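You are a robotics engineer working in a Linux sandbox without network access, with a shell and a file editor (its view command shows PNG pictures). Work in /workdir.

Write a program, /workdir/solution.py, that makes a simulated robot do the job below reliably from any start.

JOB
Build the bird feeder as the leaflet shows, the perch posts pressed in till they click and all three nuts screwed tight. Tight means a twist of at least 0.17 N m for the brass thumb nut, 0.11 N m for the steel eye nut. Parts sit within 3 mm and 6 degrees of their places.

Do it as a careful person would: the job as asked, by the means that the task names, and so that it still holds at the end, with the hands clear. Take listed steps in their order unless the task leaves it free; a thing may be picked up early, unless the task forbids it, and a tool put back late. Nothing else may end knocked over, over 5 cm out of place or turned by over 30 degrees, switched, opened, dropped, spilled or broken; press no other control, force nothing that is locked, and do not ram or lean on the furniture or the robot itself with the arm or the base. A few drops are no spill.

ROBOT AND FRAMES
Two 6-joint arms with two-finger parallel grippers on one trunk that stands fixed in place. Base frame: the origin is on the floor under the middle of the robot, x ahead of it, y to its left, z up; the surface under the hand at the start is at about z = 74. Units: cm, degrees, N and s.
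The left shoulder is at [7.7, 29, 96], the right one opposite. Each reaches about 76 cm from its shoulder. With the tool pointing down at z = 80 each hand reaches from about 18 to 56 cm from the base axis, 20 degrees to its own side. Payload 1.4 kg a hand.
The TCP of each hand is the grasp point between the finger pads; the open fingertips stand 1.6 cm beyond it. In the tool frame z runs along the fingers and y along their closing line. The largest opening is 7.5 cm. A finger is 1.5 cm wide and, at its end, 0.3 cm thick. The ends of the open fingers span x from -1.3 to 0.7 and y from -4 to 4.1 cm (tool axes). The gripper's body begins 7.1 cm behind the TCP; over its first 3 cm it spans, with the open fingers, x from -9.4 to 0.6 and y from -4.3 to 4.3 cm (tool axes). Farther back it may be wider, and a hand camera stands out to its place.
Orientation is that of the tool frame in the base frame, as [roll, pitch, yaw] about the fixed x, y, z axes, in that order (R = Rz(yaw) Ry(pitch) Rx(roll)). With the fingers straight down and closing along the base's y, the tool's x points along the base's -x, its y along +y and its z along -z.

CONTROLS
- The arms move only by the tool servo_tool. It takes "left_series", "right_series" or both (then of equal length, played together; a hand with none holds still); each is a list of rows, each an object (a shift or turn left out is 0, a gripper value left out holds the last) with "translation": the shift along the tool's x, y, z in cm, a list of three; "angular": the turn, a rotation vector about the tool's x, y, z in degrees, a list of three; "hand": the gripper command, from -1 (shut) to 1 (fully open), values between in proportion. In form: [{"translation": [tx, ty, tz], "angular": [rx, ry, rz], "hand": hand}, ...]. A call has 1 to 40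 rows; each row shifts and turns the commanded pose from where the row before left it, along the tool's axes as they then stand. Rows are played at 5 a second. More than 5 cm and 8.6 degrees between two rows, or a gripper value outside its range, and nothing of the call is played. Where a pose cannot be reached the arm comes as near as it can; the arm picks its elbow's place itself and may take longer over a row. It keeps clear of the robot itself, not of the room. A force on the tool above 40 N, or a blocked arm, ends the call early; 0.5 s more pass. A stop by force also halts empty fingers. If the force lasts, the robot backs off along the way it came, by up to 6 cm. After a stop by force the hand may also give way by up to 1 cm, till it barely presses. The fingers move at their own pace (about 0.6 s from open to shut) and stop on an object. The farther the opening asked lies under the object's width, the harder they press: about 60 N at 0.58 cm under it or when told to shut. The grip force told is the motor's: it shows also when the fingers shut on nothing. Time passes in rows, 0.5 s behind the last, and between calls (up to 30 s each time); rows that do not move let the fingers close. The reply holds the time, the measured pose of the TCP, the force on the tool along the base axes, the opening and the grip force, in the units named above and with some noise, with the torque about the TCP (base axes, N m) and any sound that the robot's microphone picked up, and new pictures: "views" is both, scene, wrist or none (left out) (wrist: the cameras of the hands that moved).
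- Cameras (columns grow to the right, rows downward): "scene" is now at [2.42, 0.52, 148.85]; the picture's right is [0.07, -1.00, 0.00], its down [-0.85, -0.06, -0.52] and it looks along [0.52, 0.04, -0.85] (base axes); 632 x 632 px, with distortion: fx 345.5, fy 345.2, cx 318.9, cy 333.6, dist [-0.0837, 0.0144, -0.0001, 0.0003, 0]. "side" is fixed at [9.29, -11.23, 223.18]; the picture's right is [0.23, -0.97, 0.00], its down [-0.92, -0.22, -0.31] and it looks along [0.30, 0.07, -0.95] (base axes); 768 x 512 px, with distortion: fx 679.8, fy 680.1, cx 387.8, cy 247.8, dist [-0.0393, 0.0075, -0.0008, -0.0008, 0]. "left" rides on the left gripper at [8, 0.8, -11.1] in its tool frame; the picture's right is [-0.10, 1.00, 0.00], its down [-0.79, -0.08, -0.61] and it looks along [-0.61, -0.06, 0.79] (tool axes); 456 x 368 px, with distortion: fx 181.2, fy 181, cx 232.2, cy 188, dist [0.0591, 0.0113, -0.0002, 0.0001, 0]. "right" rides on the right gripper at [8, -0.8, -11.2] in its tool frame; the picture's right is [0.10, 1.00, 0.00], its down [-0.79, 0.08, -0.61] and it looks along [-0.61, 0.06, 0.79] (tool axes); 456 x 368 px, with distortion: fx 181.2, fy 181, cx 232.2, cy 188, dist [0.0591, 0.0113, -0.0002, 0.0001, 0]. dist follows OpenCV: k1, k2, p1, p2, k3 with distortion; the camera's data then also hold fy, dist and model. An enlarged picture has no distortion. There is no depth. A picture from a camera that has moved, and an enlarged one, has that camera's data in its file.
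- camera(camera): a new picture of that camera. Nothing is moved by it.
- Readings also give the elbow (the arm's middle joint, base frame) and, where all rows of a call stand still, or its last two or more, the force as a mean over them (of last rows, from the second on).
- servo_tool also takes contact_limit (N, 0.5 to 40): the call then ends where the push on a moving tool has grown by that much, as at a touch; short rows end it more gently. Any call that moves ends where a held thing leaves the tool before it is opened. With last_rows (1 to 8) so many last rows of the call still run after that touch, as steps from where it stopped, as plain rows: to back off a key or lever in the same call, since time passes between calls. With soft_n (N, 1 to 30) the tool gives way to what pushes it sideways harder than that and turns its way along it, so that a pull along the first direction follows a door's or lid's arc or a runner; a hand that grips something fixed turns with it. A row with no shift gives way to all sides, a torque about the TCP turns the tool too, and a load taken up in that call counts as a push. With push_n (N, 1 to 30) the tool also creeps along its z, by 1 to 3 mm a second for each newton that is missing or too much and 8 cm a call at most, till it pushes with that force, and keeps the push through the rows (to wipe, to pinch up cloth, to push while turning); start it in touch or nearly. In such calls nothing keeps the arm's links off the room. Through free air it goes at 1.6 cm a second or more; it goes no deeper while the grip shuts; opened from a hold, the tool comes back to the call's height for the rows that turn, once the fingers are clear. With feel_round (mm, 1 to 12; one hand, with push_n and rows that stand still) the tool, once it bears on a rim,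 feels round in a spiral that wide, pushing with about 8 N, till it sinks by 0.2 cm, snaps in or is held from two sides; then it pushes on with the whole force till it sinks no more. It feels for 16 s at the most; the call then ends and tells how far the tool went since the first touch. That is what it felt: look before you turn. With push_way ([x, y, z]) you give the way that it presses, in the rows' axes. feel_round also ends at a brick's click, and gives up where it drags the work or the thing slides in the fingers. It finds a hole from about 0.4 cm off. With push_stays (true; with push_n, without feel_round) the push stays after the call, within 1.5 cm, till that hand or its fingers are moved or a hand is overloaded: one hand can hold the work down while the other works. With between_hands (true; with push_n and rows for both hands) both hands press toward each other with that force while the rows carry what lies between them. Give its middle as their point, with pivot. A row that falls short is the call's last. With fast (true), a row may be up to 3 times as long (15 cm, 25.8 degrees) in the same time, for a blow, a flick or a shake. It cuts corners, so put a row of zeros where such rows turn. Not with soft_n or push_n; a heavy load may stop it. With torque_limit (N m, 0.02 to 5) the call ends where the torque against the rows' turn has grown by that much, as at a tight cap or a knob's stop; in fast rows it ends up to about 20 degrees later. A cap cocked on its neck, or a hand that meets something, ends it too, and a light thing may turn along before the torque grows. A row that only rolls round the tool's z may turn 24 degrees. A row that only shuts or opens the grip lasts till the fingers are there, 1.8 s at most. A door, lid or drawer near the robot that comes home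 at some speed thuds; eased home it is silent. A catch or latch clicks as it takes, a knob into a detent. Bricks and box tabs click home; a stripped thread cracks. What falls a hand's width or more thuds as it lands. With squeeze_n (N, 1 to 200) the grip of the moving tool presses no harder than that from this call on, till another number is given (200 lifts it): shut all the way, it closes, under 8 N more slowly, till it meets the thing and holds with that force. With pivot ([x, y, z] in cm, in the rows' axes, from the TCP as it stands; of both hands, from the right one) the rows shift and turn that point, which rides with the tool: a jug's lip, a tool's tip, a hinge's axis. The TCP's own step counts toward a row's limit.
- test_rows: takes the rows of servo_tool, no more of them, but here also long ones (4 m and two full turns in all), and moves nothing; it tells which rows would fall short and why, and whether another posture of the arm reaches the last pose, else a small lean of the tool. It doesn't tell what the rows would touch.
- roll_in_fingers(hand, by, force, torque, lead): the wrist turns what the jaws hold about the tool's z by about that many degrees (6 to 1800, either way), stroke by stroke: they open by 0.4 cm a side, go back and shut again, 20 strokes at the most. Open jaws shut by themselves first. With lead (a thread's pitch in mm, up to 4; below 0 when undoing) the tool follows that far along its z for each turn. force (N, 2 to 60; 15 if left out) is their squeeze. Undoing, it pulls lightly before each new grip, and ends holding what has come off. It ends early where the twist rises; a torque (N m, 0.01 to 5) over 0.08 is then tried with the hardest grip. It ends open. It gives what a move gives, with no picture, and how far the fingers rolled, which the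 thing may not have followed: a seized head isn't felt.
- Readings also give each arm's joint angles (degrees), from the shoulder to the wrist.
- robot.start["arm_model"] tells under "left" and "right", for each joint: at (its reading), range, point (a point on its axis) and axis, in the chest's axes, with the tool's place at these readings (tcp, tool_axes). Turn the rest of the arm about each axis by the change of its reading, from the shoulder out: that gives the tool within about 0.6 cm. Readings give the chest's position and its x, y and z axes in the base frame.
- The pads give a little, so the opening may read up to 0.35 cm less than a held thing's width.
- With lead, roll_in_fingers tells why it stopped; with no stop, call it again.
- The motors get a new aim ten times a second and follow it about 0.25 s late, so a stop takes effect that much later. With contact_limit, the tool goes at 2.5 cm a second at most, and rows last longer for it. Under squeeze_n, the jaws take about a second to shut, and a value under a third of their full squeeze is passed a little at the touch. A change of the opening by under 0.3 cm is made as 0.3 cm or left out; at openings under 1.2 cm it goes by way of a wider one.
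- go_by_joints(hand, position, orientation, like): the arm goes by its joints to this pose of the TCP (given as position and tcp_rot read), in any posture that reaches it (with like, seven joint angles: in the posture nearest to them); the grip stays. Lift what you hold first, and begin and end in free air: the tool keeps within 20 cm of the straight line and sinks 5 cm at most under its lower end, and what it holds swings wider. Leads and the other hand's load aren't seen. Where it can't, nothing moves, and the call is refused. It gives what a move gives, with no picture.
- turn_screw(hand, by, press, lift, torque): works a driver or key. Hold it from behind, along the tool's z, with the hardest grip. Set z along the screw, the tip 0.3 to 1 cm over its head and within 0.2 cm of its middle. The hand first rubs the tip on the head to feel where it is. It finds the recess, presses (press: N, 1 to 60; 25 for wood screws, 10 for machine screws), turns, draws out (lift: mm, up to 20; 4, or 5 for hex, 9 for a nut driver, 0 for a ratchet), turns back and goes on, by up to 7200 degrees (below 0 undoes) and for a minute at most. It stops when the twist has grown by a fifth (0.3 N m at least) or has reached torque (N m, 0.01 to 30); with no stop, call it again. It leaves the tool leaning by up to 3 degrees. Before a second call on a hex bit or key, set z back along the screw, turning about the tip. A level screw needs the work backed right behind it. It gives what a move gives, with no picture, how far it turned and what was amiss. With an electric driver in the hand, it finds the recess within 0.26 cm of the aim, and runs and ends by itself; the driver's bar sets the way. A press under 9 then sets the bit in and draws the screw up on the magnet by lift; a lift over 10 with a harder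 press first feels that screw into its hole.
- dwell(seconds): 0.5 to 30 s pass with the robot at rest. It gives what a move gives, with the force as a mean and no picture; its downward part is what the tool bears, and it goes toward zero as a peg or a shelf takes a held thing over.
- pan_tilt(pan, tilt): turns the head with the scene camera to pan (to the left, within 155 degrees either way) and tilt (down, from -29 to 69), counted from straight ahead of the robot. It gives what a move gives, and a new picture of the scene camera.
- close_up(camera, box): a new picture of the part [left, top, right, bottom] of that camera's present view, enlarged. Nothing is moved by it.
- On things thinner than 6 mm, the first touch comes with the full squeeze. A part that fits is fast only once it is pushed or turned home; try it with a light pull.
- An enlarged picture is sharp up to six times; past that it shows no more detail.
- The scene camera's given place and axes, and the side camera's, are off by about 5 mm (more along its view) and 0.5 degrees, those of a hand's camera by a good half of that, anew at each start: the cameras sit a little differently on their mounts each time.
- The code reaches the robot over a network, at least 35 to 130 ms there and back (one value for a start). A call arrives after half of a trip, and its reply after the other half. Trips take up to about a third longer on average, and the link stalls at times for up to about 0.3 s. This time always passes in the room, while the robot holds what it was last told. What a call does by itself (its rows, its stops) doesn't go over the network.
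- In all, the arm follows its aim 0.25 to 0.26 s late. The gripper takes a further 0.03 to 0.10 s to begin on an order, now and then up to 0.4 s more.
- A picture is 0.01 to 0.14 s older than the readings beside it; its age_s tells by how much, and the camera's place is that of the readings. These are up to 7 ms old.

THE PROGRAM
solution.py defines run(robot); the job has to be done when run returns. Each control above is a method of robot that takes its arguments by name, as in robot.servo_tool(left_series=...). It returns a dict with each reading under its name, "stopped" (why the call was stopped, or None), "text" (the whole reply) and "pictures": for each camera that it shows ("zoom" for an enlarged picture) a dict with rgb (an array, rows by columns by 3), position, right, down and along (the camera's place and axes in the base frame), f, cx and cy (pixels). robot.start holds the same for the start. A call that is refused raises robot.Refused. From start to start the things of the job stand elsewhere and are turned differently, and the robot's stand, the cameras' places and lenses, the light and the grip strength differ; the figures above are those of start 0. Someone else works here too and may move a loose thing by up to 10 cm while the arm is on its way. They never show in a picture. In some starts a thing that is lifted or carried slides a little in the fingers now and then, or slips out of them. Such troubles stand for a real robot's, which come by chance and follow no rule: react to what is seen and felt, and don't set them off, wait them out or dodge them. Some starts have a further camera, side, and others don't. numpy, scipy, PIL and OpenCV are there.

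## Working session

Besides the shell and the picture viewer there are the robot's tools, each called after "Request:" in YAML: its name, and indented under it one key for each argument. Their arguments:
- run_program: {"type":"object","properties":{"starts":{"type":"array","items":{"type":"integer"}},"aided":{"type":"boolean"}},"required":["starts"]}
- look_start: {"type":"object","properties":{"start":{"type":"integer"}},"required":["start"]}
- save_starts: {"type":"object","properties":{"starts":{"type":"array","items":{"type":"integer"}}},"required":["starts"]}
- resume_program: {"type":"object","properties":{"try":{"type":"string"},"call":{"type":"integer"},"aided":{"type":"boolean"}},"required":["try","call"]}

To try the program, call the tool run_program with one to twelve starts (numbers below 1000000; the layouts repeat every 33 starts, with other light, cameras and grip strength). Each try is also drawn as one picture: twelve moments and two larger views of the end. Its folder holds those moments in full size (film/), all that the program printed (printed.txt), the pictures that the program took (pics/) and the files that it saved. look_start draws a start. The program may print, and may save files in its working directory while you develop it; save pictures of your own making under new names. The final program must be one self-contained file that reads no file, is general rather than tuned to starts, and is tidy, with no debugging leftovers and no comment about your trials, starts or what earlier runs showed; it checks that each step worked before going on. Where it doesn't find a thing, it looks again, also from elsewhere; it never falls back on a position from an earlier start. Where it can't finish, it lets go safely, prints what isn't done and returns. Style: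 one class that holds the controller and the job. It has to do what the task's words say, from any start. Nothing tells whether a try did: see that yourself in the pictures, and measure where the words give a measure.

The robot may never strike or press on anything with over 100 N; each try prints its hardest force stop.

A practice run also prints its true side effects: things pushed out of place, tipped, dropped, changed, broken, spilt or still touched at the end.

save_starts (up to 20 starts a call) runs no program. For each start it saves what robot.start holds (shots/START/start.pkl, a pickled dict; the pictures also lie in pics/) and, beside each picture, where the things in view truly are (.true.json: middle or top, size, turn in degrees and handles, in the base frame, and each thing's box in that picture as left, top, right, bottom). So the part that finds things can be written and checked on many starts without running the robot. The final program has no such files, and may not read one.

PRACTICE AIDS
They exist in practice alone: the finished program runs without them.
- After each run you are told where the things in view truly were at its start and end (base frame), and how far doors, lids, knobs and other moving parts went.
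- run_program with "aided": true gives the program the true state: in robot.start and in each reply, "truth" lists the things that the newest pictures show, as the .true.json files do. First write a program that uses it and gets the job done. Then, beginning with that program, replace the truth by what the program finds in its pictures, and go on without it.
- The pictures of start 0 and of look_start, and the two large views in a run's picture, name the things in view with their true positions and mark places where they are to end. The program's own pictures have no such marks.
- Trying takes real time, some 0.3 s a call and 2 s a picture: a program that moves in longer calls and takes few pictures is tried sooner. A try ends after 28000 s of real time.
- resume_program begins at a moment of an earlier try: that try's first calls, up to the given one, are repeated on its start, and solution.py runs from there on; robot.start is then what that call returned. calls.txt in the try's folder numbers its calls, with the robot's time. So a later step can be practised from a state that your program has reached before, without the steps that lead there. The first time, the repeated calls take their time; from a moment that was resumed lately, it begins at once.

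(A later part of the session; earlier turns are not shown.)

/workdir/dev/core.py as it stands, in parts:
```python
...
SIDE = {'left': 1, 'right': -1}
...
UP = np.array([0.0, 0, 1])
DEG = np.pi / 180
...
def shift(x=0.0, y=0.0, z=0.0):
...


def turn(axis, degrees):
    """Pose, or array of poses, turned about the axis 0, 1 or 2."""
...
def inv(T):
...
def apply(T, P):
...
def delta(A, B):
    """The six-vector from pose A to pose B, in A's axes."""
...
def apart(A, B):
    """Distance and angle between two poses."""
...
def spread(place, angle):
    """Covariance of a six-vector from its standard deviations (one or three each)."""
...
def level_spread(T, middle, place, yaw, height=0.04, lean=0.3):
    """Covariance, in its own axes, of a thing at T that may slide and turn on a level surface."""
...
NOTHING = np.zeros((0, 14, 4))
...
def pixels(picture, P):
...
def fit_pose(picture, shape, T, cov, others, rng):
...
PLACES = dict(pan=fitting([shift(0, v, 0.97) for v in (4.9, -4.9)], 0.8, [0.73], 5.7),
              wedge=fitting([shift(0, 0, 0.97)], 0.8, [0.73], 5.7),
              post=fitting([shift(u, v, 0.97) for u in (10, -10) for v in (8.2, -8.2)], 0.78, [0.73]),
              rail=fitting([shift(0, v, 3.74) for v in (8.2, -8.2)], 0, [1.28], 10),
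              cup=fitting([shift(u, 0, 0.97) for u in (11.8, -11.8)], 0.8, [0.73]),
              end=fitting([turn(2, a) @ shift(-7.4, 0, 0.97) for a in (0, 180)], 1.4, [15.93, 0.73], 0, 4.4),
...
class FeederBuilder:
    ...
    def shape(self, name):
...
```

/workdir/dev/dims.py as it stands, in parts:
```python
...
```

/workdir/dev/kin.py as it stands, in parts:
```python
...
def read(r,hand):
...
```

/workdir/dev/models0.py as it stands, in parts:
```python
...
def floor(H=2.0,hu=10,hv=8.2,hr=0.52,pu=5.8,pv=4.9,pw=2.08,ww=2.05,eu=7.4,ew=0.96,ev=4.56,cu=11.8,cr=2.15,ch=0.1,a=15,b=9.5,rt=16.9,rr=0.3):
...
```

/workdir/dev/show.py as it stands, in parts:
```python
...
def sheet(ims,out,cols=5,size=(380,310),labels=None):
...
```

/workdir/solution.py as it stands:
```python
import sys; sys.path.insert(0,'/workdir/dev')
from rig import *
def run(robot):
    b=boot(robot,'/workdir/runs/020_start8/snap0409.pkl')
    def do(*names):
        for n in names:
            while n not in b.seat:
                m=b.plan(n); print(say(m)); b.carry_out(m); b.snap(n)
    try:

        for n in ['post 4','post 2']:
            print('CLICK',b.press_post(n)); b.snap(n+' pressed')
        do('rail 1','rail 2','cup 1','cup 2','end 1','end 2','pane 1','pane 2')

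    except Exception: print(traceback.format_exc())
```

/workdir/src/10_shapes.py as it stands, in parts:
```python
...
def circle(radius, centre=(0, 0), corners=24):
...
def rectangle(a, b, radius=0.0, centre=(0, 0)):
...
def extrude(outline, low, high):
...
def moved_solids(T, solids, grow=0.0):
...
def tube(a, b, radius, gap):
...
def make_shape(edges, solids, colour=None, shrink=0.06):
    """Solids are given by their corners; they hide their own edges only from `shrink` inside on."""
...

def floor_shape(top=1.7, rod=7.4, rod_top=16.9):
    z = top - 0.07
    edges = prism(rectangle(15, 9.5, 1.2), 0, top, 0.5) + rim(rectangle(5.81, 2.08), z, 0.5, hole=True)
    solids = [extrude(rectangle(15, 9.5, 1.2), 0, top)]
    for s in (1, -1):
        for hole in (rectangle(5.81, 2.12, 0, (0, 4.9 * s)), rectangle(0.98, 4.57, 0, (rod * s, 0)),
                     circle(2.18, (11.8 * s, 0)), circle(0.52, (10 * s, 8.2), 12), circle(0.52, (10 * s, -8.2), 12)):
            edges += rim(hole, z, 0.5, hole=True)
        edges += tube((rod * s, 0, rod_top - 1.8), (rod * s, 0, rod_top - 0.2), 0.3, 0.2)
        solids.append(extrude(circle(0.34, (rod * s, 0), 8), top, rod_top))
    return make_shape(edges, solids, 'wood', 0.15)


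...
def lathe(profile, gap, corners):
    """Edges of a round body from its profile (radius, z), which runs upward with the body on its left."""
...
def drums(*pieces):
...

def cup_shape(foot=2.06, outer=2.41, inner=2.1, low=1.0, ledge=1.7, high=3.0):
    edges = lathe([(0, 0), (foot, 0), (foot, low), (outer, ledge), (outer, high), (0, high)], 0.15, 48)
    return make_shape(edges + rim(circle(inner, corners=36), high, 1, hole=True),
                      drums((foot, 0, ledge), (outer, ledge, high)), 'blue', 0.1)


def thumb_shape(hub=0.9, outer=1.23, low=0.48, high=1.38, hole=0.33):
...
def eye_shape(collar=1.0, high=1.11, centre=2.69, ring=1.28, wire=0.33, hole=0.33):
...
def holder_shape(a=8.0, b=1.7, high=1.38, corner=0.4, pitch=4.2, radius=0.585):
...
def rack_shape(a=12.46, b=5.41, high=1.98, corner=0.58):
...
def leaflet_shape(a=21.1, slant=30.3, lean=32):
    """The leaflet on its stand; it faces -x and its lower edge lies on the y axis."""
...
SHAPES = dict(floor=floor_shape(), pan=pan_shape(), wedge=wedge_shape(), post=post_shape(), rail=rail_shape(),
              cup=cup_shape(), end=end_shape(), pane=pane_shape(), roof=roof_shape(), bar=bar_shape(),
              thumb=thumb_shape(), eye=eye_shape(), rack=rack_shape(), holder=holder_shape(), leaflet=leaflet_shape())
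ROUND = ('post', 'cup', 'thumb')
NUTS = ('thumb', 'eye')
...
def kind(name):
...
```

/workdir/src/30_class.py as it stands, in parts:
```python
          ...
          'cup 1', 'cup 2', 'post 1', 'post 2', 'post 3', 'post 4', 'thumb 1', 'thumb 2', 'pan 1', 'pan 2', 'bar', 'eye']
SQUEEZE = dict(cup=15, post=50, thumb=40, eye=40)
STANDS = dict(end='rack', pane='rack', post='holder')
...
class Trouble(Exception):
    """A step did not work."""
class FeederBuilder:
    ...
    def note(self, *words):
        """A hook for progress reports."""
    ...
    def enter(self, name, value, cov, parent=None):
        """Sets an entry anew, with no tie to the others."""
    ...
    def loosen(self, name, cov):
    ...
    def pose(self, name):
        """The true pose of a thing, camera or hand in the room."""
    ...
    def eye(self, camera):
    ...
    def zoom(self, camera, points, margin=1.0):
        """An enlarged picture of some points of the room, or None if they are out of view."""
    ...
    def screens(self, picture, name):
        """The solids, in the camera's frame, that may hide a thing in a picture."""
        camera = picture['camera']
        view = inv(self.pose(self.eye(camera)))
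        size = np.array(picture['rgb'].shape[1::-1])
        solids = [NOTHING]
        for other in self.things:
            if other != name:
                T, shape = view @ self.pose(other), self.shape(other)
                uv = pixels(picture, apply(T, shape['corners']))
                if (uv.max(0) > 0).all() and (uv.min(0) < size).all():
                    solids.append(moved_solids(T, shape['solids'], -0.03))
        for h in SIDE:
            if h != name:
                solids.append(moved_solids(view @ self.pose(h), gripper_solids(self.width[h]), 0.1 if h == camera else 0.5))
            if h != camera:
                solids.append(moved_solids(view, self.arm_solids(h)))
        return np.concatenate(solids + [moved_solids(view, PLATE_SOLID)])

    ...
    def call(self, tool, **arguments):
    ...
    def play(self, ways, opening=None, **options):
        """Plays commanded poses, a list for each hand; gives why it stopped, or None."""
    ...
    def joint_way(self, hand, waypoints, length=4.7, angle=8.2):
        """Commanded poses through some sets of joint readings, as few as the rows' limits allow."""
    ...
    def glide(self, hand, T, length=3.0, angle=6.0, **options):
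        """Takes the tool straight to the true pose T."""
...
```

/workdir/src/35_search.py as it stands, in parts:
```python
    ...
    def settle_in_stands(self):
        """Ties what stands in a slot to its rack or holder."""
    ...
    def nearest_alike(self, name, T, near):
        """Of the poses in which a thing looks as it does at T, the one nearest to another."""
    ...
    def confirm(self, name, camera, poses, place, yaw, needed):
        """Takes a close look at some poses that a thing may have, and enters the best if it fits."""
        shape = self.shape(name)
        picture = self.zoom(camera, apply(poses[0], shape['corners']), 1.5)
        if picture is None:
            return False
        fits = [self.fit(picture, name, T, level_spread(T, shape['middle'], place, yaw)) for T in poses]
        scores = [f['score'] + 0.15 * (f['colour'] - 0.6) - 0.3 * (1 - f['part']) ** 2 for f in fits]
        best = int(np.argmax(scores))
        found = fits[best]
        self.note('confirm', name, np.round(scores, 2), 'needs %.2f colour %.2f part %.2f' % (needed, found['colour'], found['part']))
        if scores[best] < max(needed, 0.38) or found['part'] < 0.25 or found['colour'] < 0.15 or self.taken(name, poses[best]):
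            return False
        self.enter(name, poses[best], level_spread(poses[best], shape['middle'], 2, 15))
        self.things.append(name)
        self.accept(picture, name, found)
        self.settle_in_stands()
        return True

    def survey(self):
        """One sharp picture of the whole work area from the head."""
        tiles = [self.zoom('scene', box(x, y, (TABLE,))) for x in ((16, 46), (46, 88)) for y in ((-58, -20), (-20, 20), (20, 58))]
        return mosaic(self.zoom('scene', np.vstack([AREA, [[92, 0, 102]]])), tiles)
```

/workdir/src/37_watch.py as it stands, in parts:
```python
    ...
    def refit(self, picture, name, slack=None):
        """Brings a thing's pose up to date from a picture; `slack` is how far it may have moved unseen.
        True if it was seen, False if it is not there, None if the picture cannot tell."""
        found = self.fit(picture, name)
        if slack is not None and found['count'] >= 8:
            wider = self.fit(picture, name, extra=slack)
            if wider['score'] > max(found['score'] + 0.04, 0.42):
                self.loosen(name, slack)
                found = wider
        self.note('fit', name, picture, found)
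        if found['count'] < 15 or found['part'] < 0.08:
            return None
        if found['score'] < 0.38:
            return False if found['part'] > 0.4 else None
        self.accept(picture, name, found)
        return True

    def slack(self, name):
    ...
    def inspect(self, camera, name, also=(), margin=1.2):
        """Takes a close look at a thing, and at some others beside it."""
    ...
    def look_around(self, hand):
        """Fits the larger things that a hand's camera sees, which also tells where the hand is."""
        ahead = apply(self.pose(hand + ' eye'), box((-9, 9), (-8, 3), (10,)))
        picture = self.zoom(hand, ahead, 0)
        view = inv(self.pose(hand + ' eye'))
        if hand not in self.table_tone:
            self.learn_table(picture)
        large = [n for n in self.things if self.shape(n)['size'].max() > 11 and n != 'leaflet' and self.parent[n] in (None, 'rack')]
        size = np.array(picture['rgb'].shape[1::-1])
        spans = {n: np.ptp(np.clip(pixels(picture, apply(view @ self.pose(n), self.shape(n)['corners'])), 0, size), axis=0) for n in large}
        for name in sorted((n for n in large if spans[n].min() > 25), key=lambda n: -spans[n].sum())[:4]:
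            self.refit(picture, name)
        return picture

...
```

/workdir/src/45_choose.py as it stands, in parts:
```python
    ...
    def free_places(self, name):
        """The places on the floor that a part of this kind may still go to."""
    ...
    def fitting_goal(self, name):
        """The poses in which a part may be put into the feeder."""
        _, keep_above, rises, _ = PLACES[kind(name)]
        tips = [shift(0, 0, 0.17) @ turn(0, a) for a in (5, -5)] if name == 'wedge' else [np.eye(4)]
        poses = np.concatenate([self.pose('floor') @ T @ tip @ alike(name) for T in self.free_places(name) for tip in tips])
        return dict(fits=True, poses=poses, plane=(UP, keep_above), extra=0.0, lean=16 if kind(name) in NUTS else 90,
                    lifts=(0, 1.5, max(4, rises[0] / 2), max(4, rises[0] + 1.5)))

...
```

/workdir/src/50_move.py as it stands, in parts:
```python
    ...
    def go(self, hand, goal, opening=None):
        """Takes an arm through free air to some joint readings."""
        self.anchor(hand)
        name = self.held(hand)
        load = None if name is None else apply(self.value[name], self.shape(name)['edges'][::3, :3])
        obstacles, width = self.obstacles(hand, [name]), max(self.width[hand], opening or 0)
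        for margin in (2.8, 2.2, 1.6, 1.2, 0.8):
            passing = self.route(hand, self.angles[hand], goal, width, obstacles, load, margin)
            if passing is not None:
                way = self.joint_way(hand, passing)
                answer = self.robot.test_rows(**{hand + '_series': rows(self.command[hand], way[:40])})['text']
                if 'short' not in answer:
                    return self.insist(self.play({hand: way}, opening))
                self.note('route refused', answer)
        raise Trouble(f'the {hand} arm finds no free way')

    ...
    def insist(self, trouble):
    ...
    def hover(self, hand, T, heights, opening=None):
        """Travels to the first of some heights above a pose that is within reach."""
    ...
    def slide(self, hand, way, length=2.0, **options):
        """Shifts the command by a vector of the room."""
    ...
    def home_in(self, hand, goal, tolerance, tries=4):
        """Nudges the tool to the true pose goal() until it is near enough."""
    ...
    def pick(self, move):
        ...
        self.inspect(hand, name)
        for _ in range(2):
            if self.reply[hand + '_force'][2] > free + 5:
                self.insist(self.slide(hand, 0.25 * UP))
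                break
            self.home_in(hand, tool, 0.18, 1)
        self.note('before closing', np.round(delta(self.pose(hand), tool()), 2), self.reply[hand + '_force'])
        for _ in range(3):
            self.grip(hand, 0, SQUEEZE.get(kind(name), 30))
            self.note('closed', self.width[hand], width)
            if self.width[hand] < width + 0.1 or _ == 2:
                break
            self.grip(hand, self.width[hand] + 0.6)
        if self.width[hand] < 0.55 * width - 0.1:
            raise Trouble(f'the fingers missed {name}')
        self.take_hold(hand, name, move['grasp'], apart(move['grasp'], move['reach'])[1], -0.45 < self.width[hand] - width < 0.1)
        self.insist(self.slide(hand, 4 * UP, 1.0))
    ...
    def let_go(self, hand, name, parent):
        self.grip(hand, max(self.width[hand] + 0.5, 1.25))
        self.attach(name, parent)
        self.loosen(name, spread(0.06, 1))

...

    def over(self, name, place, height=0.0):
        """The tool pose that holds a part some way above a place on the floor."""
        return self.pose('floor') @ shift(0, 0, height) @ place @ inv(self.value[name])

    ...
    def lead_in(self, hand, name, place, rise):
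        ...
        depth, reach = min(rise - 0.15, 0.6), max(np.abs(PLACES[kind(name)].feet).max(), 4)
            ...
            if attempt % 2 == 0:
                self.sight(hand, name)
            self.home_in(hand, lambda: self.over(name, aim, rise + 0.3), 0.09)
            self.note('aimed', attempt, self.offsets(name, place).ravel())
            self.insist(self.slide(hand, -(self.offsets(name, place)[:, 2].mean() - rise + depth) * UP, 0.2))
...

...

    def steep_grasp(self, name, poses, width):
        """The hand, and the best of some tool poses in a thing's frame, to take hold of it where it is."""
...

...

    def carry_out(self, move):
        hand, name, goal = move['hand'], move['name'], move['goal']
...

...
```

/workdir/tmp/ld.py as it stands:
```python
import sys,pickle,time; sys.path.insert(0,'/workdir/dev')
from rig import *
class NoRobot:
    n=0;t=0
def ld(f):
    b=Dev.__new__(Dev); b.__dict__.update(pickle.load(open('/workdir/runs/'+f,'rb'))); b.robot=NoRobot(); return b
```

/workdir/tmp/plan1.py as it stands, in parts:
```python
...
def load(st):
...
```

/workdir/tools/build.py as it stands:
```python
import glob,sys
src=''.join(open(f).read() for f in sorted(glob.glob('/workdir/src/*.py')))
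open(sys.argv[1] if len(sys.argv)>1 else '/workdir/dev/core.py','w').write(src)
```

View /workdir/tmp/b.jpg

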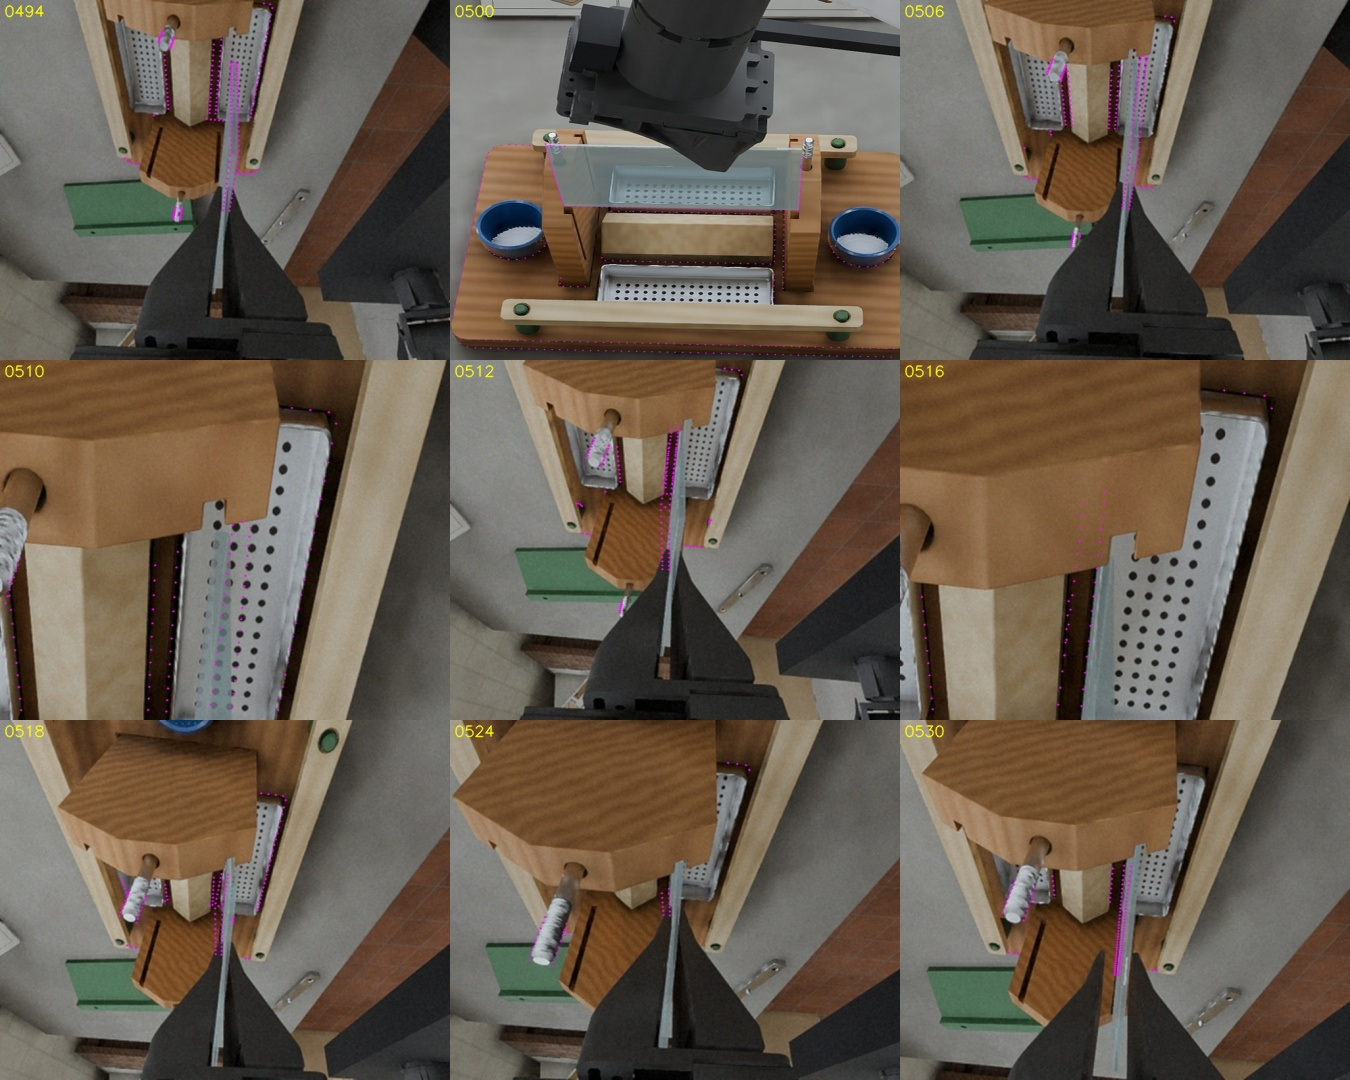

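```bash
cd /workdir && grep -c "route refused" runs/*/out.txt; cat dev/dims.py; ls runs/021_start8/*.pkl | wc -l; cat > tmp/t.py <<'EOF'
import sys; sys.path.insert(0,'/workdir/tmp')
from ld import *
import glob
ims=[]
for f in sorted(glob.glob('/workdir/runs/021_start8/f0*.pkl')):
    d=pickle.load(open(f,'rb')); k=int(f[-8:-4])
    if k<380: continue
    p=d['pic']; 
    for s in (1,-1):
        P=apply(inv(d['view'])@d['poses']['floor'],[[7.4*s,0,16.0]]); uv=pixels(p,P)[0]; sc=p['f']/P[0,2]
        h,w=p['rgb'].shape[:2]
        if sc>28 and 1.2*sc<uv[0]<w-1.2*sc and 1.2*sc<uv[1]<h-1.2*sc:
            M=np.array([[80/sc,0,150-80/sc*uv[0]],[0,80/sc,150-80/sc*uv[1]]]); ims.append((k,int(sc),cv2.warpAffine(p['rgb'],M,(300,300),flags=cv2.INTER_CUBIC)))
from show import sheet
ims=ims[::max(1,len(ims)//15)][:15]
sheet([i[2] for i in ims],'/workdir/tmp/a.jpg',5,(300,300),[i[:2] for i in ims])
EOF
python3 tmp/t.py
```

```text
runs/007_start1/out.txt:0
runs/007_start10/out.txt:0
runs/007_start3/out.txt:0
runs/007_start4/out.txt:0
runs/008_start1/out.txt:0
runs/009_start1/out.txt:0
runs/010_start8/out.txt:0
runs/011_start8/out.txt:0
runs/012_start1/out.txt:0
runs/012_start8/out.txt:0
runs/013_start8/out.txt:0
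runs/014_start8/out.txt:0
runs/015_start8/out.txt:0
runs/016_start8/out.txt:5
runs/017_start8/out.txt:0
runs/018_start8/out.txt:0
runs/019_start8/out.txt:0
runs/020_start8/out.txt:0
runs/021_start8/out.txt:0
from core import *
import inspect
def defaults(fn): return {k:p.default for k,p in inspect.signature(fn).parameters.items()}
def fit_dims(fn,dims,free,views,sigs=(4,3,2,2,1.5,1.2,1.2),verbose=True):
    """views: dicts with pic,T,occ,(prior,T0)"""
    dims=dict(dims)
    for sg in sigs:
        m=fn(**dims); alt=[]
        for k in free:
            for eps in(1e-4,-1e-4):
                a=fn(**{**dims,k:dims[k]+eps})
                if len(a['edges'])==len(m['edges']): break
            alt.append((a['edges']-m['edges'])/eps)
        A=np.eye(len(free))/0.2**2; b=np.zeros(len(free)); back=[]; sc=[]
        for v in views:
            p=v['pic']; T=v['T']; P,n,_,i=visible_edges(p,m,T,v['occ'])
            if len(P)<8: back.append(None); continue
            J=np.einsum('na,nai->ni',n,pixel_rates(p,T,P)); E=m['edges'][i]; side=unit(np.cross(E[:,3:6],unit(E[:,:3]-inv(T)[:3,3])))
            K=np.stack([((a[i,:3]+side*a[i,12:13])*J[:,:3]).sum(1) for a in alt],1)
            off,g=edge_peaks(p,pixels(p,apply(T,P)),n,int(3*sg+1)); w=g*np.exp(-0.5*(off/sg)**2); W=w.sum(1); y=(w*off).sum(1)/(W+1e-9); wt=W/(W+.25)*min(1,100/len(P))
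            info=np.linalg.inv(v['prior']); e=delta(v['T0'],T)
            H=np.linalg.inv((J.T*wt)@J+info); B=(J.T*wt)@K; r=J.T@(wt*y)-info@e
            A+=(K.T*wt)@K-B.T@H@B; b+=K.T@(wt*y)-B.T@H@r; back.append((H,B,r)); sc.append(w.max(1).mean())
        x=np.linalg.solve(A,b)
        for k,d in zip(free,x): dims[k]+=float(d)
        for v,q in zip(views,back):
            if q: v['T']=v['T']@step(q[0]@(q[2]-q[1]@x))
    sd=np.sqrt(np.diag(np.linalg.inv(A)))
    if verbose: print('score',np.round(sc,2),' '.join('%s=%.3f(%.3f)'%(k,dims[k],s) for k,s in zip(free,sd)))
    return dims
121
```

View /workdir/tmp/a.jpg

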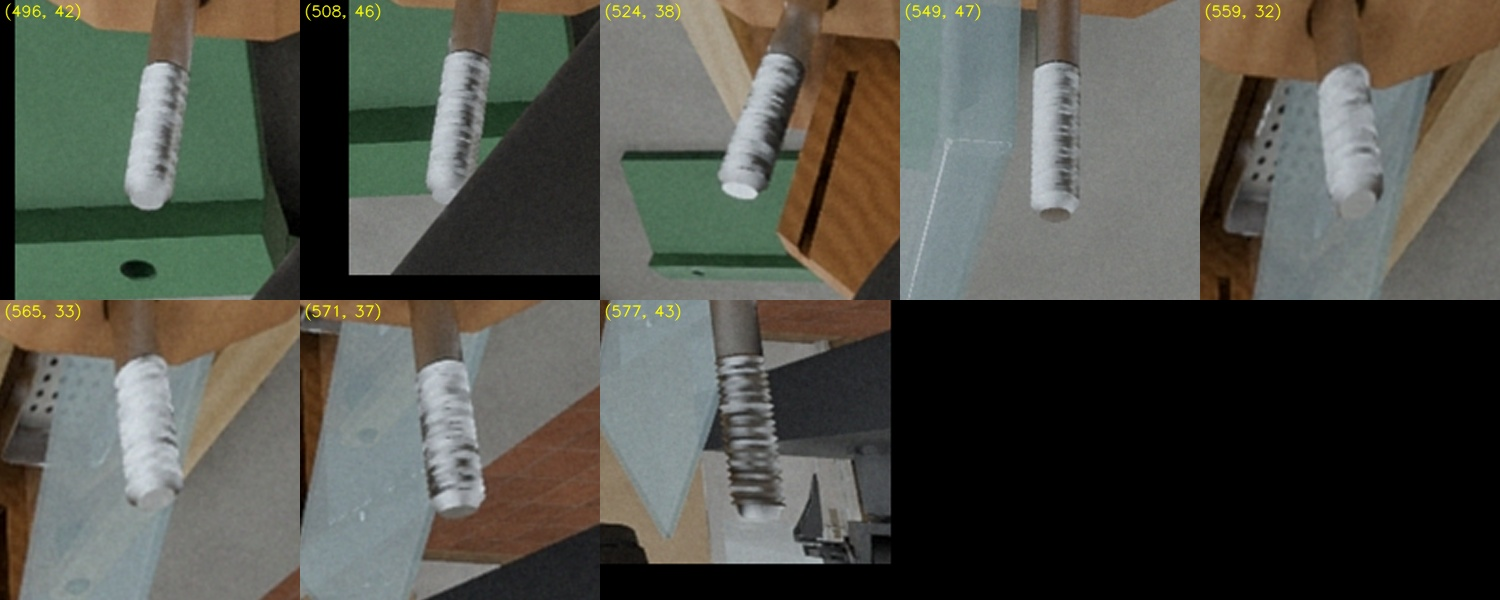

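```bash
cd /workdir && python3 - <<'EOF'
p='/workdir/src/10_shapes.py'; s=open(p).read()
s=s.replace("def floor_shape(top=1.7, rod=7.4, rod_top=16.9):","def floor_shape(top=1.7, rod=7.4):")
s=s.replace("    solids = [extrude(rectangle(15, 9.5, 1.2), 0, top)]\n    for s in (1, -1):","    for s in (1, -1):")
s=s.replace('''        edges += tube((rod * s, 0, rod_top - 1.8), (rod * s, 0, rod_top - 0.2), 0.3, 0.2)
        solids.append(extrude(circle(0.34, (rod * s, 0), 8), top, rod_top))
    return make_shape(edges, solids, 'wood', 0.15)''','''    return make_shape(edges, [extrude(rectangle(15, 9.5, 1.2), 0, top)], 'wood', 0.15)''')
s=s.replace('''def cup_shape(''','''def rod_shape(radius=0.3, thread=14.9, top=16.9, bevel=0.1):
    profile = [(0, thread), (radius, thread), (radius, top - bevel), (radius - bevel, top), (0, top)]
    return make_shape(lathe(profile, 0.08, 12), drums((radius, 1.7, top)), 'steel', 0.08)


def cup_shape(''')
s=s.replace("thumb=thumb_shape(), eye=eye_shape(), rack=rack_shape(), holder=holder_shape(), leaflet=leaflet_shape())","thumb=thumb_shape(), eye=eye_shape(), rack=rack_shape(), holder=holder_shape(), leaflet=leaflet_shape(),\n              rod=rod_shape())")
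s=s.replace("ROUND = ('post', 'cup', 'thumb')","ROUND = ('post', 'cup', 'thumb', 'rod')")
open(p,'w').write(s)

p='/workdir/src/30_class.py'; s=open(p).read()
s=s.replace("solids.append(moved_solids(T, shape['solids'], -0.03))","solids.append(moved_solids(T, shape['solids'], 0.12 if other in self.seat else 0.0))")
s=s.replace("SQUEEZE = dict(cup=15, post=50, thumb=40, eye=40)","SQUEEZE = dict(cup=15, pan=30, post=50, thumb=40, eye=40)\nMATES = dict(rail='post', end='rod', pane='end', roof='rod', bar='rod', thumb='rod', eye='bar')")
open(p,'w').write(s)

p='/workdir/src/35_search.py'; s=open(p).read()
s=s.replace('''        self.settle_in_stands()
        return True
''','''        self.settle_in_stands()
        for k, u in enumerate((7.4, -7.4) if name == 'floor' and 'rod 1' not in self.things else ()):
            self.things.append(f'rod {k + 1}')
            self.seated(f'rod {k + 1}', shift(u, 0, 0), spread((0.02, 0.02, 0.03), 0.05))
        return True

    def seated(self, name, place, play):
        self.seat[name] = place
        self.enter(name, place, play, 'floor')
''')
open(p,'w').write(s)

p='/workdir/src/37_watch.py'; s=open(p).read()
s=s.replace('''            if wider['score'] > max(found['score'] + 0.04, 0.42):''','''            if wider['score'] > max(found['score'] + 0.06, 0.55) and wider['count'] >= 25:''')
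s=s.replace('''        if found['score'] < 0.38:
            return False if found['part'] > 0.4 else None
''','''        if found['score'] < 0.38:
            return False if found['part'] > 0.4 else None
        if found['score'] < 0.4 + 0.01 * min(found['odd'], 35) + 0.15 * (kind(name) == 'pane'):
            return None
''')
s=s.replace("if found['count'] < 15 or found['part'] < 0.08:","if found['count'] < 20 or found['part'] < 0.08:")
s=s.replace('''and n != 'leaflet' and self.parent[n] in (None, 'rack')]''','''and kind(n) not in ('leaflet', 'pane') and self.parent[n] not in SIDE]''')
open(p,'w').write(s)

p='/workdir/src/50_move.py'; s=open(p).read()
old=s[s.index("                way = self.joint_way(hand, passing)"):s.index("        raise Trouble(f'the {hand} arm finds no free way')")]
s=s.replace(old,"                return self.insist(self.play({hand: self.joint_way(hand, passing)}, opening))\n")
s=s.replace("SQUEEZE.get(kind(name), 30)","SQUEEZE.get(kind(name), 45)")
i=s.index('    def over(self'); j=s.index('    def steep_grasp')
s=s[:i]+'''    def mates(self, name, place):
        """For each foot of a part at its place, the fitted part that it meets there."""
        others = [n for n in self.seat if kind(n) == MATES.get(kind(name))]
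        return [min(others, key=lambda n: np.linalg.norm(self.seat[n][:2, 3] - foot[:2]))
                for foot in apply(place, PLACES[kind(name)].feet) if others]

    def followed(self, name, place):
        """A place on the floor, shifted and turned as the parts that it meets sit within their play."""
        mouths = apply(place, PLACES[kind(name)].feet + PLACES[kind(name)].rises[0] * UP)
        off = np.array([apply(self.value[n] @ inv(self.seat[n]), p) - p for n, p in zip(self.mates(name, place), mouths)])
        if not len(off):
            return place
        arm = mouths - mouths.mean(0)
        yaw = np.cross(arm, off)[:, 2].sum() / ((arm ** 2).sum() + 1)
        return shift(*np.clip(off.mean(0), -0.25, 0.25)) @ place @ turn(2, yaw / DEG)

    def over(self, name, place, height=0.0):
        """The tool pose that holds a part some way above a place on the floor."""
        return self.pose('floor') @ shift(0, 0, height) @ self.followed(name, place) @ inv(self.value[name])

    def offsets(self, name, place):
        """How far the feet of a part are from where they belong, in the floor's axes."""
        feet = PLACES[kind(name)].feet
        return apply(inv(self.pose('floor')) @ self.pose(name), feet) - apply(self.followed(name, place), feet)

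    def sight(self, camera, name, place):
        """Takes close looks at a part over its place, and at what it meets there."""
        T, feet = self.pose(name), PLACES[kind(name)].feet
        others = ['floor'] + sorted(set(self.mates(name, place)))
        others += ['bar'] * (kind(name) == 'thumb' and 'bar' in self.seat)
        self.loosen('floor', level_spread(self.pose('floor'), np.zeros(3), 0.03, 0.1, 0, 0))
        seen = [self.inspect(camera, name, others, 2.5)]
        for foot in apply(T, feet) if camera in SIDE and np.ptp(feet[:, 0]) > 13 else []:
            ray = apply(inv(self.pose(self.eye(camera))), foot)
            if np.abs(ray[:2]).max() < 0.9 * ray[2]:
                picture = self.zoom(camera, [foot], 3.0)
                seen.append([self.refit(picture, n) for n in others + [name]][-1])
        return any(seen)

    def lead_in(self, hand, name, place, rise):
        """Lowers a part into the mouth of a hole or groove, or onto a rod, `rise` above its place.
        While it bears on the rim, it is lifted and tried again, each time a little farther aside."""
        feet = PLACES[kind(name)].feet
        depth, cameras = min(rise - 0.15, 0.6), ['scene', hand] if np.ptp(feet[:, 0]) > 13 else [hand]
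        self.sight('scene', name, place)
        self.sight(hand, name, place)
        for attempt in range(14):
            x, y, yaw = self.rng.normal(0, 0.013 * attempt * (attempt > 1), 3)
            aim = place @ shift(x, y, 0) @ turn(2, yaw / max(np.abs(feet).max(), 4) / DEG)
            self.home_in(hand, lambda: self.over(name, aim, rise + 0.3), 0.09)
            self.note('aimed', attempt, self.offsets(name, place).ravel())
            self.insist(self.slide(hand, -(self.offsets(name, place)[:, 2].mean() - rise + depth) * UP, 0.2))
            self.note('pushed', self.offsets(name, place).ravel(), self.reply[hand + '_force'])
            for camera in cameras:
                self.sight(camera, name, place)
            self.note('seen', self.offsets(name, place).ravel())
            heights = self.offsets(name, place)[:, 2] - rise
            if heights.mean() < -depth / 2 and heights.max() < -depth / 3:
                return
            self.insist(self.slide(hand, (depth + 0.3) * UP, 0.45))
        raise Trouble(f'{name} does not go in')

    def lower(self, hand, name, place, height):
        """Takes a part that has been led in straight down to some height above its place."""
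        for count in range(12):
            left = self.offsets(name, place)[:, 2].mean() - height
            if left < 0.25:
                return
            self.insist(self.slide(hand, -min(left, 2 if count == 0 else 5) * UP, 0.7))
            self.note('lowered', self.offsets(name, place).ravel(), self.reply[hand + '_force'])
            if left > 1 or self.offsets(name, place)[:, 2].mean() - height > 0.25:
                self.inspect('scene' if kind(name) == 'pane' else hand, name, ['floor'], 2.5)
                if self.offsets(name, place)[:, 2].mean() - height > left - 0.15 or np.ptp(self.offsets(name, place)[:, 2]) > 1:
                    break
        raise Trouble(f'{name} jams')

    def bring_over(self, hand, name, place):
        rise = PLACES[kind(name)].rises[0]
        self.hover(hand, self.over(name, place), rise + np.array([4, 2.5, 1.5]))
        self.loosen('floor', level_spread(self.pose('floor'), np.zeros(3), 0.05, 0.2, 0, 0))
        self.look_around(hand)
        self.inspect(hand, name, sorted(set(self.mates(name, place))), 4)
        self.insist(self.glide(hand, self.over(name, place, rise + 0.5), 1.5))

    def fit_in(self, hand, name, target):
        place, rises = inv(self.pose('floor')) @ target, PLACES[kind(name)].rises
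        seat = self.nearest_alike(name, min(self.free_places(name), key=lambda T: apart(T, place)[0]), place)
        self.bring_over(hand, name, place)
        if kind(name) in NUTS:
            return self.screw_on(hand, name, seat)
        for rise, below in zip(rises, rises[1:] + [-0.3]):
            self.lead_in(hand, name, place, rise)
            self.lower(hand, name, place, below + 0.4)
        self.let_go(hand, name, 'floor')
        self.insist(self.slide(hand, 4 * UP, 1.0))
        self.sight('scene' if kind(name) == 'pane' else hand, name, seat)
        self.note('left at', self.offsets(name, seat).ravel())
        self.seated(name, seat, spread((0.06, 0.06, 0.04), 0.3))

'''+s[j:]
s=s.replace("        self.sight(hand, name)\n        self.insist(self.glide(hand, self.pose(name) @ G, 1.0))\n        self.sight(hand, name)","        self.sight(hand, name, self.seat[name])\n        self.insist(self.glide(hand, self.pose(name) @ G, 1.0))\n        self.sight(hand, name, self.seat[name])")
s=s.replace("self.loosen(name, spread(0.06, 1))","self.loosen(name, spread((0.1, 0.1, 0.2), 1.5))")
s=s.replace('''    def carry_out(self''','''    def screw_on(self, hand, name, place):
        rise = PLACES[kind(name)].rises[0]
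        self.sight('scene', name, place)
        self.sight(hand, name, place)
        self.home_in(hand, lambda: self.over(name, place, rise + 0.2), 0.07)
        self.sight(hand, name, place)
        self.home_in(hand, lambda: self.over(name, place, rise + 0.2), 0.07)
        self.note('aimed', self.offsets(name, place).ravel(), self.angles[hand])
        self.note('snap')
        for k in range(3):
            self.insist(self.slide(hand, -0.25 * UP, 0.1))
            self.sight(hand, name, place)
            self.note('pushed', self.offsets(name, place).ravel(), self.reply[hand + '_force'], self.reply['text'])
        for k in range(8):
            self.call('roll_in_fingers', hand=hand, by=360 if k < 2 else 720, lead=1.0, force=15, torque=0.3)
            self.note('rolled', self.reading[hand][:3, 3], self.angles[hand], self.reply['text'])
            if k == 0:
                self.enter(name, shift(0, 0, rise) @ place, spread(0.1, 1), 'floor')
            self.loosen(name, spread((0.05, 0.05, 0.2), 1))
            self.sight(hand, name, place)
            self.note('seen', self.offsets(name, place).ravel(), delta(self.pose(name), self.pose(hand) @ turn(1, 180))[:3])
            if 'tight' in self.reply['text'] or 'twist' in self.reply['text'].replace('no twist', ''):
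                pass
        self.adrift.add(hand)
        self.command[hand] = self.reading[hand]
        self.seated(name, place, spread(0.05, 0.3))
        self.slide(hand, 4 * UP)

    def carry_out(self''')
open(p,'w').write(s)
p='/workdir/src/45_choose.py'; s=open(p).read()
s=s.replace("lean=16 if kind(name) in NUTS else 90","lean=3 if kind(name) in NUTS else 90")
open(p,'w').write(s)
EOF
cat > tmp/t.py <<'EOF'
import sys; sys.path.insert(0,'/workdir/tmp'); sys.path.insert(0,'/workdir/dev')
from ld import *
from dims import *
import glob
V=[]
for f in sorted(glob.glob('/workdir/runs/021_start8/f0*.pkl')):
    d=pickle.load(open(f,'rb')); k=int(f[-8:-4])
    if k not in (496,508,524,549,559,565,571,577): continue
    p=d['pic']
    for s in (1,-1):
        T=inv(d['view'])@d['poses']['floor']@shift(7.4*s,0,0)
        P=apply(T,[[0,0,16.0]]); uv=pixels(p,P)[0]; sc=p['f']/P[0,2]
        h,w=p['rgb'].shape[:2]
        if sc>28 and 1.2*sc<uv[0]<w-1.2*sc and 1.2*sc<uv[1]<h-1.2*sc:
            r=fit_pose(p,SHAPES['rod'],T,spread(0.15,0.05),NOTHING,np.random.default_rng(0)); print(k,r['score'],r['count'],delta(T,r['pose'])[:3])
            V.append(dict(pic=p,T=r['pose'],T0=T,prior=spread(0.15,0.05),occ=NOTHING))
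fit_dims(rod_shape,defaults(rod_shape),['radius','thread','bevel'],V,(2,1.5,1.2,1.2))
EOF
python3 tools/build.py; python3 tmp/t.py
```

```text
496 0.7684393749592804 74 [-0.04 -0.04 -0.15]
508 0.657873843568689 74 [-0.1  -0.04 -0.29]
524 0.7703411951746406 72 [-0.29  0.09 -0.47]
549 0.5256904842370996 74 [-0.16 -0.09 -0.1 ]
559 0.5517694308491807 75 [-0.01 -0.01 -0.03]
565 0.540692250562683 74 [-0.01  0.   -0.14]
571 0.6516837765700827 72 [-0.11 -0.08 -0.11]
577 0.6141696482904537 63 [-0.38 -0.28 -0.25]
score [0.77 0.7  0.77 0.55 0.58 0.55 0.68 0.65] radius=0.298(0.002) thread=14.968(0.011) bevel=0.110(0.004)
```

```bash
cd /workdir && sed -i 's/thread=14.9, top=16.9, bevel=0.1/thread=14.97, top=16.9, bevel=0.11/' src/10_shapes.py && tools/mk.py - 0 "
b.begin(); b.snap('begun')
do('end 1','end 2','pane 1','pane 2','roof','bar','thumb 1')
"
```

```text
(no output)
```

Request:
run_program:
  starts: [8,10,18,11]

```text
start 8: the program ran to its end; ended at 261 s after 236 calls; force stops 0; side effects: none; picture: runs/022_start8/film.png
truly, at the start (base frame, cm): feeder floor middle [42.5, 3.3, 82.5], turned -92.0 degrees; seed wedge middle [28.0, 10.3, 75.8], turned -86.0 degrees; steel seed pan middle [28.4, -21.2, 74.9], turned -83.0 degrees; blue water cup middle [62.6, -37.9, 75.5], turned -53.0 degrees; perch rail middle [33.9, 35.2, 74.5], turned -88.0 degrees; hopper end middle [51.8, -17.8, 80.8], turned -91.0 degrees; clear hopper pane middle [48.9, -28.4, 78.4], turned -91.0 degrees; steel seed pan middle [47.9, -48.7, 74.9], turned -139.0 degrees; blue water cup middle [35.8, -30.5, 75.5], turned 6.0 degrees; perch rail middle [38.7, 34.5, 74.5], turned -90.0 degrees; hopper end middle [51.5, -39.0, 80.8], turned 89.0 degrees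; clear hopper pane middle [54.5, -28.5, 78.4], turned -91.0 degrees; green feeder roof middle [53.0, 30.3, 76.7], turned -171.0 degrees; hanger bar middle [26.4, 31.6, 74.8], turned -103.0 degrees; green perch post middle [29.8, -36.0, 74.8], turned 13.0 degrees; green perch post middle [28.0, -1.5, 74.8], turned 91.0 degrees
truly, at the end (base frame, cm): feeder floor middle [43.1, 3.4, 82.5], turned -90.0 degrees; seed wedge middle [28.0, 10.3, 75.8], turned -86.0 degrees; steel seed pan middle [28.4, -21.2, 74.9], turned -83.0 degrees; blue water cup middle [62.6, -37.9, 75.5], turned -53.0 degrees; perch rail middle [33.9, 35.2, 74.5], turned -88.0 degrees; hopper end middle [43.0, -4.0, 81.2], turned 89.0 degrees; clear hopper pane middle [48.8, -28.4, 78.4], turned -91.0 degrees; steel seed pan middle [47.9, -48.7, 74.9], turned -139.0 degrees; blue water cup middle [35.8, -30.5, 75.5], turned 6.0 degrees; perch rail middle [38.7, 34.5, 74.5], turned -90.0 degrees; hopper end middle [43.2, 10.8, 81.2], turned -90.0 degrees; clear hopper pane middle [54.4, -28.5, 78.4], turned -91.0 degrees; green feeder roof middle [53.0, 30.3, 76.7], turned -171.0 degrees; hanger bar middle [26.4, 31.6, 74.8], turned -103.0 degrees; green perch post middle [29.8, -36.0, 74.8], turned 13.0 degrees; green perch post middle [28.0, -1.5, 74.8], turned 91.0 degrees

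start 10: the program ran to its end; ended at 312 s after 394 calls; force stops 0; side effects: gr roof is still touched; picture: runs/022_start10/film.png
truly, at the start (base frame, cm): feeder floor middle [42.4, 1.5, 82.5], turned -94.0 degrees; seed wedge middle [25.8, 10.8, 75.8], turned 83.0 degrees; steel seed pan middle [23.5, -3.4, 74.9], turned -100.0 degrees; blue water cup middle [37.9, -51.8, 75.5], turned 124.0 degrees; perch rail middle [30.2, 39.1, 74.5], turned -89.0 degrees; hopper end middle [47.6, -17.9, 80.8], turned -93.0 degrees; clear hopper pane middle [44.2, -28.3, 78.4], turned -93.0 degrees; steel seed pan middle [27.2, -19.1, 74.9], turned -82.0 degrees; blue water cup middle [28.6, -33.0, 75.5], turned -75.0 degrees; perch rail middle [34.0, 35.3, 74.5], turned -89.0 degrees; hopper end middle [46.3, -39.1, 80.8], turned 87.0 degrees; clear hopper pane middle [49.7, -28.7, 78.4], turned -93.0 degrees; green feeder roof middle [49.6, 40.3, 76.7], turned 160.0 degrees; hanger bar middle [24.0, 34.8, 74.8], turned -97.0 degrees; green perch post middle [36.4, -36.3, 74.8], turned 90.0 degrees; green perch post middle [20.1, -34.7, 74.8], turned -177.0 degrees
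truly, at the end (base frame, cm): feeder floor middle [41.6, 3.7, 82.5], turned -95.0 degrees; seed wedge middle [25.8, 10.8, 75.8], turned 83.0 degrees; steel seed pan middle [23.5, -3.4, 74.9], turned -100.0 degrees; blue water cup middle [37.9, -51.8, 75.5], turned 124.0 degrees; perch rail middle [30.2, 39.1, 74.5], turned -89.0 degrees; hopper end middle [42.2, 11.1, 81.2], turned -95.0 degrees; clear hopper pane middle [46.3, 1.3, 76.2], turned -35.0 degrees; steel seed pan middle [27.2, -19.1, 74.9], turned -82.0 degrees; blue water cup middle [28.6, -33.0, 75.5], turned -75.0 degrees; perch rail middle [34.0, 35.3, 74.5], turned -89.0 degrees; hopper end middle [41.0, -3.7, 81.2], turned 86.0 degrees; clear hopper pane middle [45.2, 1.8, 75.9], turned -176.0 degrees; green feeder roof middle [42.6, 1.7, 90.1], turned 87.0 degrees; hanger bar middle [24.0, 34.8, 74.8], turned -97.0 degrees; green perch post middle [36.4, -36.3, 74.8], turned 90.0 degrees; green perch post middle [20.1, -34.7, 74.8], turned -177.0 degrees

start 18: the program ran to its end; ended at 356 s after 374 calls; force stops 0; side effects: gr nut0 is still touched; picture: runs/022_start18/film.png
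truly, at the start (base frame, cm): feeder floor middle [43.0, -2.0, 82.5], turned -90.0 degrees; seed wedge middle [27.3, 5.8, 75.8], turned -91.0 degrees; steel seed pan middle [25.9, -11.4, 74.9], turned 115.0 degrees; blue water cup middle [33.7, -36.4, 75.5], turned 120.0 degrees; perch rail middle [36.0, 32.2, 74.5], turned -98.0 degrees; hopper end middle [53.1, -22.4, 80.8], turned -87.0 degrees; clear hopper pane middle [50.8, -33.2, 78.4], turned -87.0 degrees; steel seed pan middle [27.3, -25.5, 74.9], turned -90.0 degrees; blue water cup middle [30.8, -49.7, 75.5], turned -62.0 degrees; perch rail middle [55.0, 20.3, 74.5], turned -172.0 degrees; hopper end middle [54.0, -43.6, 80.8], turned 93.0 degrees; clear hopper pane middle [56.4, -32.9, 78.4], turned -87.0 degrees; green feeder roof middle [51.7, 38.0, 76.7], turned 113.0 degrees; hanger bar middle [28.0, 31.6, 74.8], turned -83.0 degrees; green perch post middle [22.6, -33.8, 74.8], turned -100.0 degrees; green perch post middle [33.9, -23.9, 74.8], turned -61.0 degrees
truly, at the end (base frame, cm): feeder floor middle [44.1, -1.8, 82.5], turned -91.0 degrees; seed wedge middle [27.3, 5.8, 75.8], turned -91.0 degrees; steel seed pan middle [25.9, -11.4, 74.9], turned 115.0 degrees; blue water cup middle [33.7, -36.4, 75.5], turned 120.0 degrees; perch rail middle [36.0, 32.2, 74.5], turned -98.0 degrees; hopper end middle [44.2, 5.6, 81.2], turned -92.0 degrees; clear hopper pane middle [48.8, -0.7, 79.3], turned -92.0 degrees; steel seed pan middle [27.3, -25.5, 74.9], turned -90.0 degrees; blue water cup middle [30.8, -49.7, 75.5], turned -62.0 degrees; perch rail middle [55.0, 20.3, 74.5], turned -172.0 degrees; hopper end middle [43.9, -9.3, 81.2], turned 89.0 degrees; clear hopper pane middle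 [39.9, -1.3, 80.7], turned -85.0 degrees; green feeder roof middle [44.0, -1.8, 86.6], turned 89.0 degrees; hanger bar middle [44.0, -1.8, 90.1], turned -91.0 degrees; green perch post middle [22.6, -33.8, 74.8], turned -100.0 degrees; green perch post middle [33.9, -23.9, 74.8], turned -61.0 degrees

start 11: the program ran to its end; ended at 129 s after 145 calls; force stops 0; side effects: none; picture: runs/022_start11/film.png
truly, at the start (base frame, cm): feeder floor middle [43.9, -1.1, 82.5], turned -94.0 degrees; seed wedge middle [27.4, 14.7, 75.8], turned 86.0 degrees; steel seed pan middle [28.1, -8.6, 74.9], turned -94.0 degrees; blue water cup middle [33.1, -35.7, 75.5], turned -2.0 degrees; perch rail middle [33.5, 29.5, 74.5], turned -90.0 degrees; hopper end middle [54.2, -22.3, 80.8], turned -87.0 degrees; clear hopper pane middle [51.9, -33.0, 78.4], turned -87.0 degrees; steel seed pan middle [27.1, -24.0, 74.9], turned 52.0 degrees; blue water cup middle [31.3, -43.4, 75.5], turned 160.0 degrees; perch rail middle [47.8, 25.4, 74.5], turned -22.0 degrees; hopper end middle [55.3, -43.5, 80.8], turned 93.0 degrees; clear hopper pane middle [57.5, -32.8, 78.4], turned -87.0 degrees; green feeder roof middle [44.0, 45.0, 76.7], turned -92.0 degrees; hanger bar middle [27.7, 36.1, 74.8], turned -105.0 degrees; green perch post middle [46.2, -53.7, 74.8], turned 43.0 degrees; green perch post middle [43.9, -47.8, 74.8], turned 141.0 degrees
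truly, at the end (base frame, cm): feeder floor middle [43.9, -1.2, 82.5], turned -94.0 degrees; seed wedge middle [27.4, 14.7, 75.8], turned 86.0 degrees; steel seed pan middle [28.1, -8.6, 74.9], turned -94.0 degrees; blue water cup middle [33.1, -35.7, 75.5], turned -2.0 degrees; perch rail middle [33.5, 29.5, 74.5], turned -90.0 degrees; hopper end middle [44.5, 6.2, 81.2], turned -93.0 degrees; clear hopper pane middle [51.9, -33.0, 78.4], turned -87.0 degrees; steel seed pan middle [27.1, -24.0, 74.9], turned 52.0 degrees; blue water cup middle [31.3, -43.4, 75.5], turned 160.0 degrees; perch rail middle [47.8, 25.4, 74.5], turned -22.0 degrees; hopper end middle [43.3, -8.6, 81.2], turned 86.0 degrees; clear hopper pane middle [57.5, -32.8, 78.4], turned -87.0 degrees; green feeder roof middle [44.0, 45.0, 76.7], turned -92.0 degrees; hanger bar middle [27.7, 36.1, 74.8], turned -105.0 degrees; green perch post middle [46.2, -53.7, 74.8], turned 43.0 degrees; green perch post middle [43.9, -47.8, 74.8], turned 141.0 degrees
```

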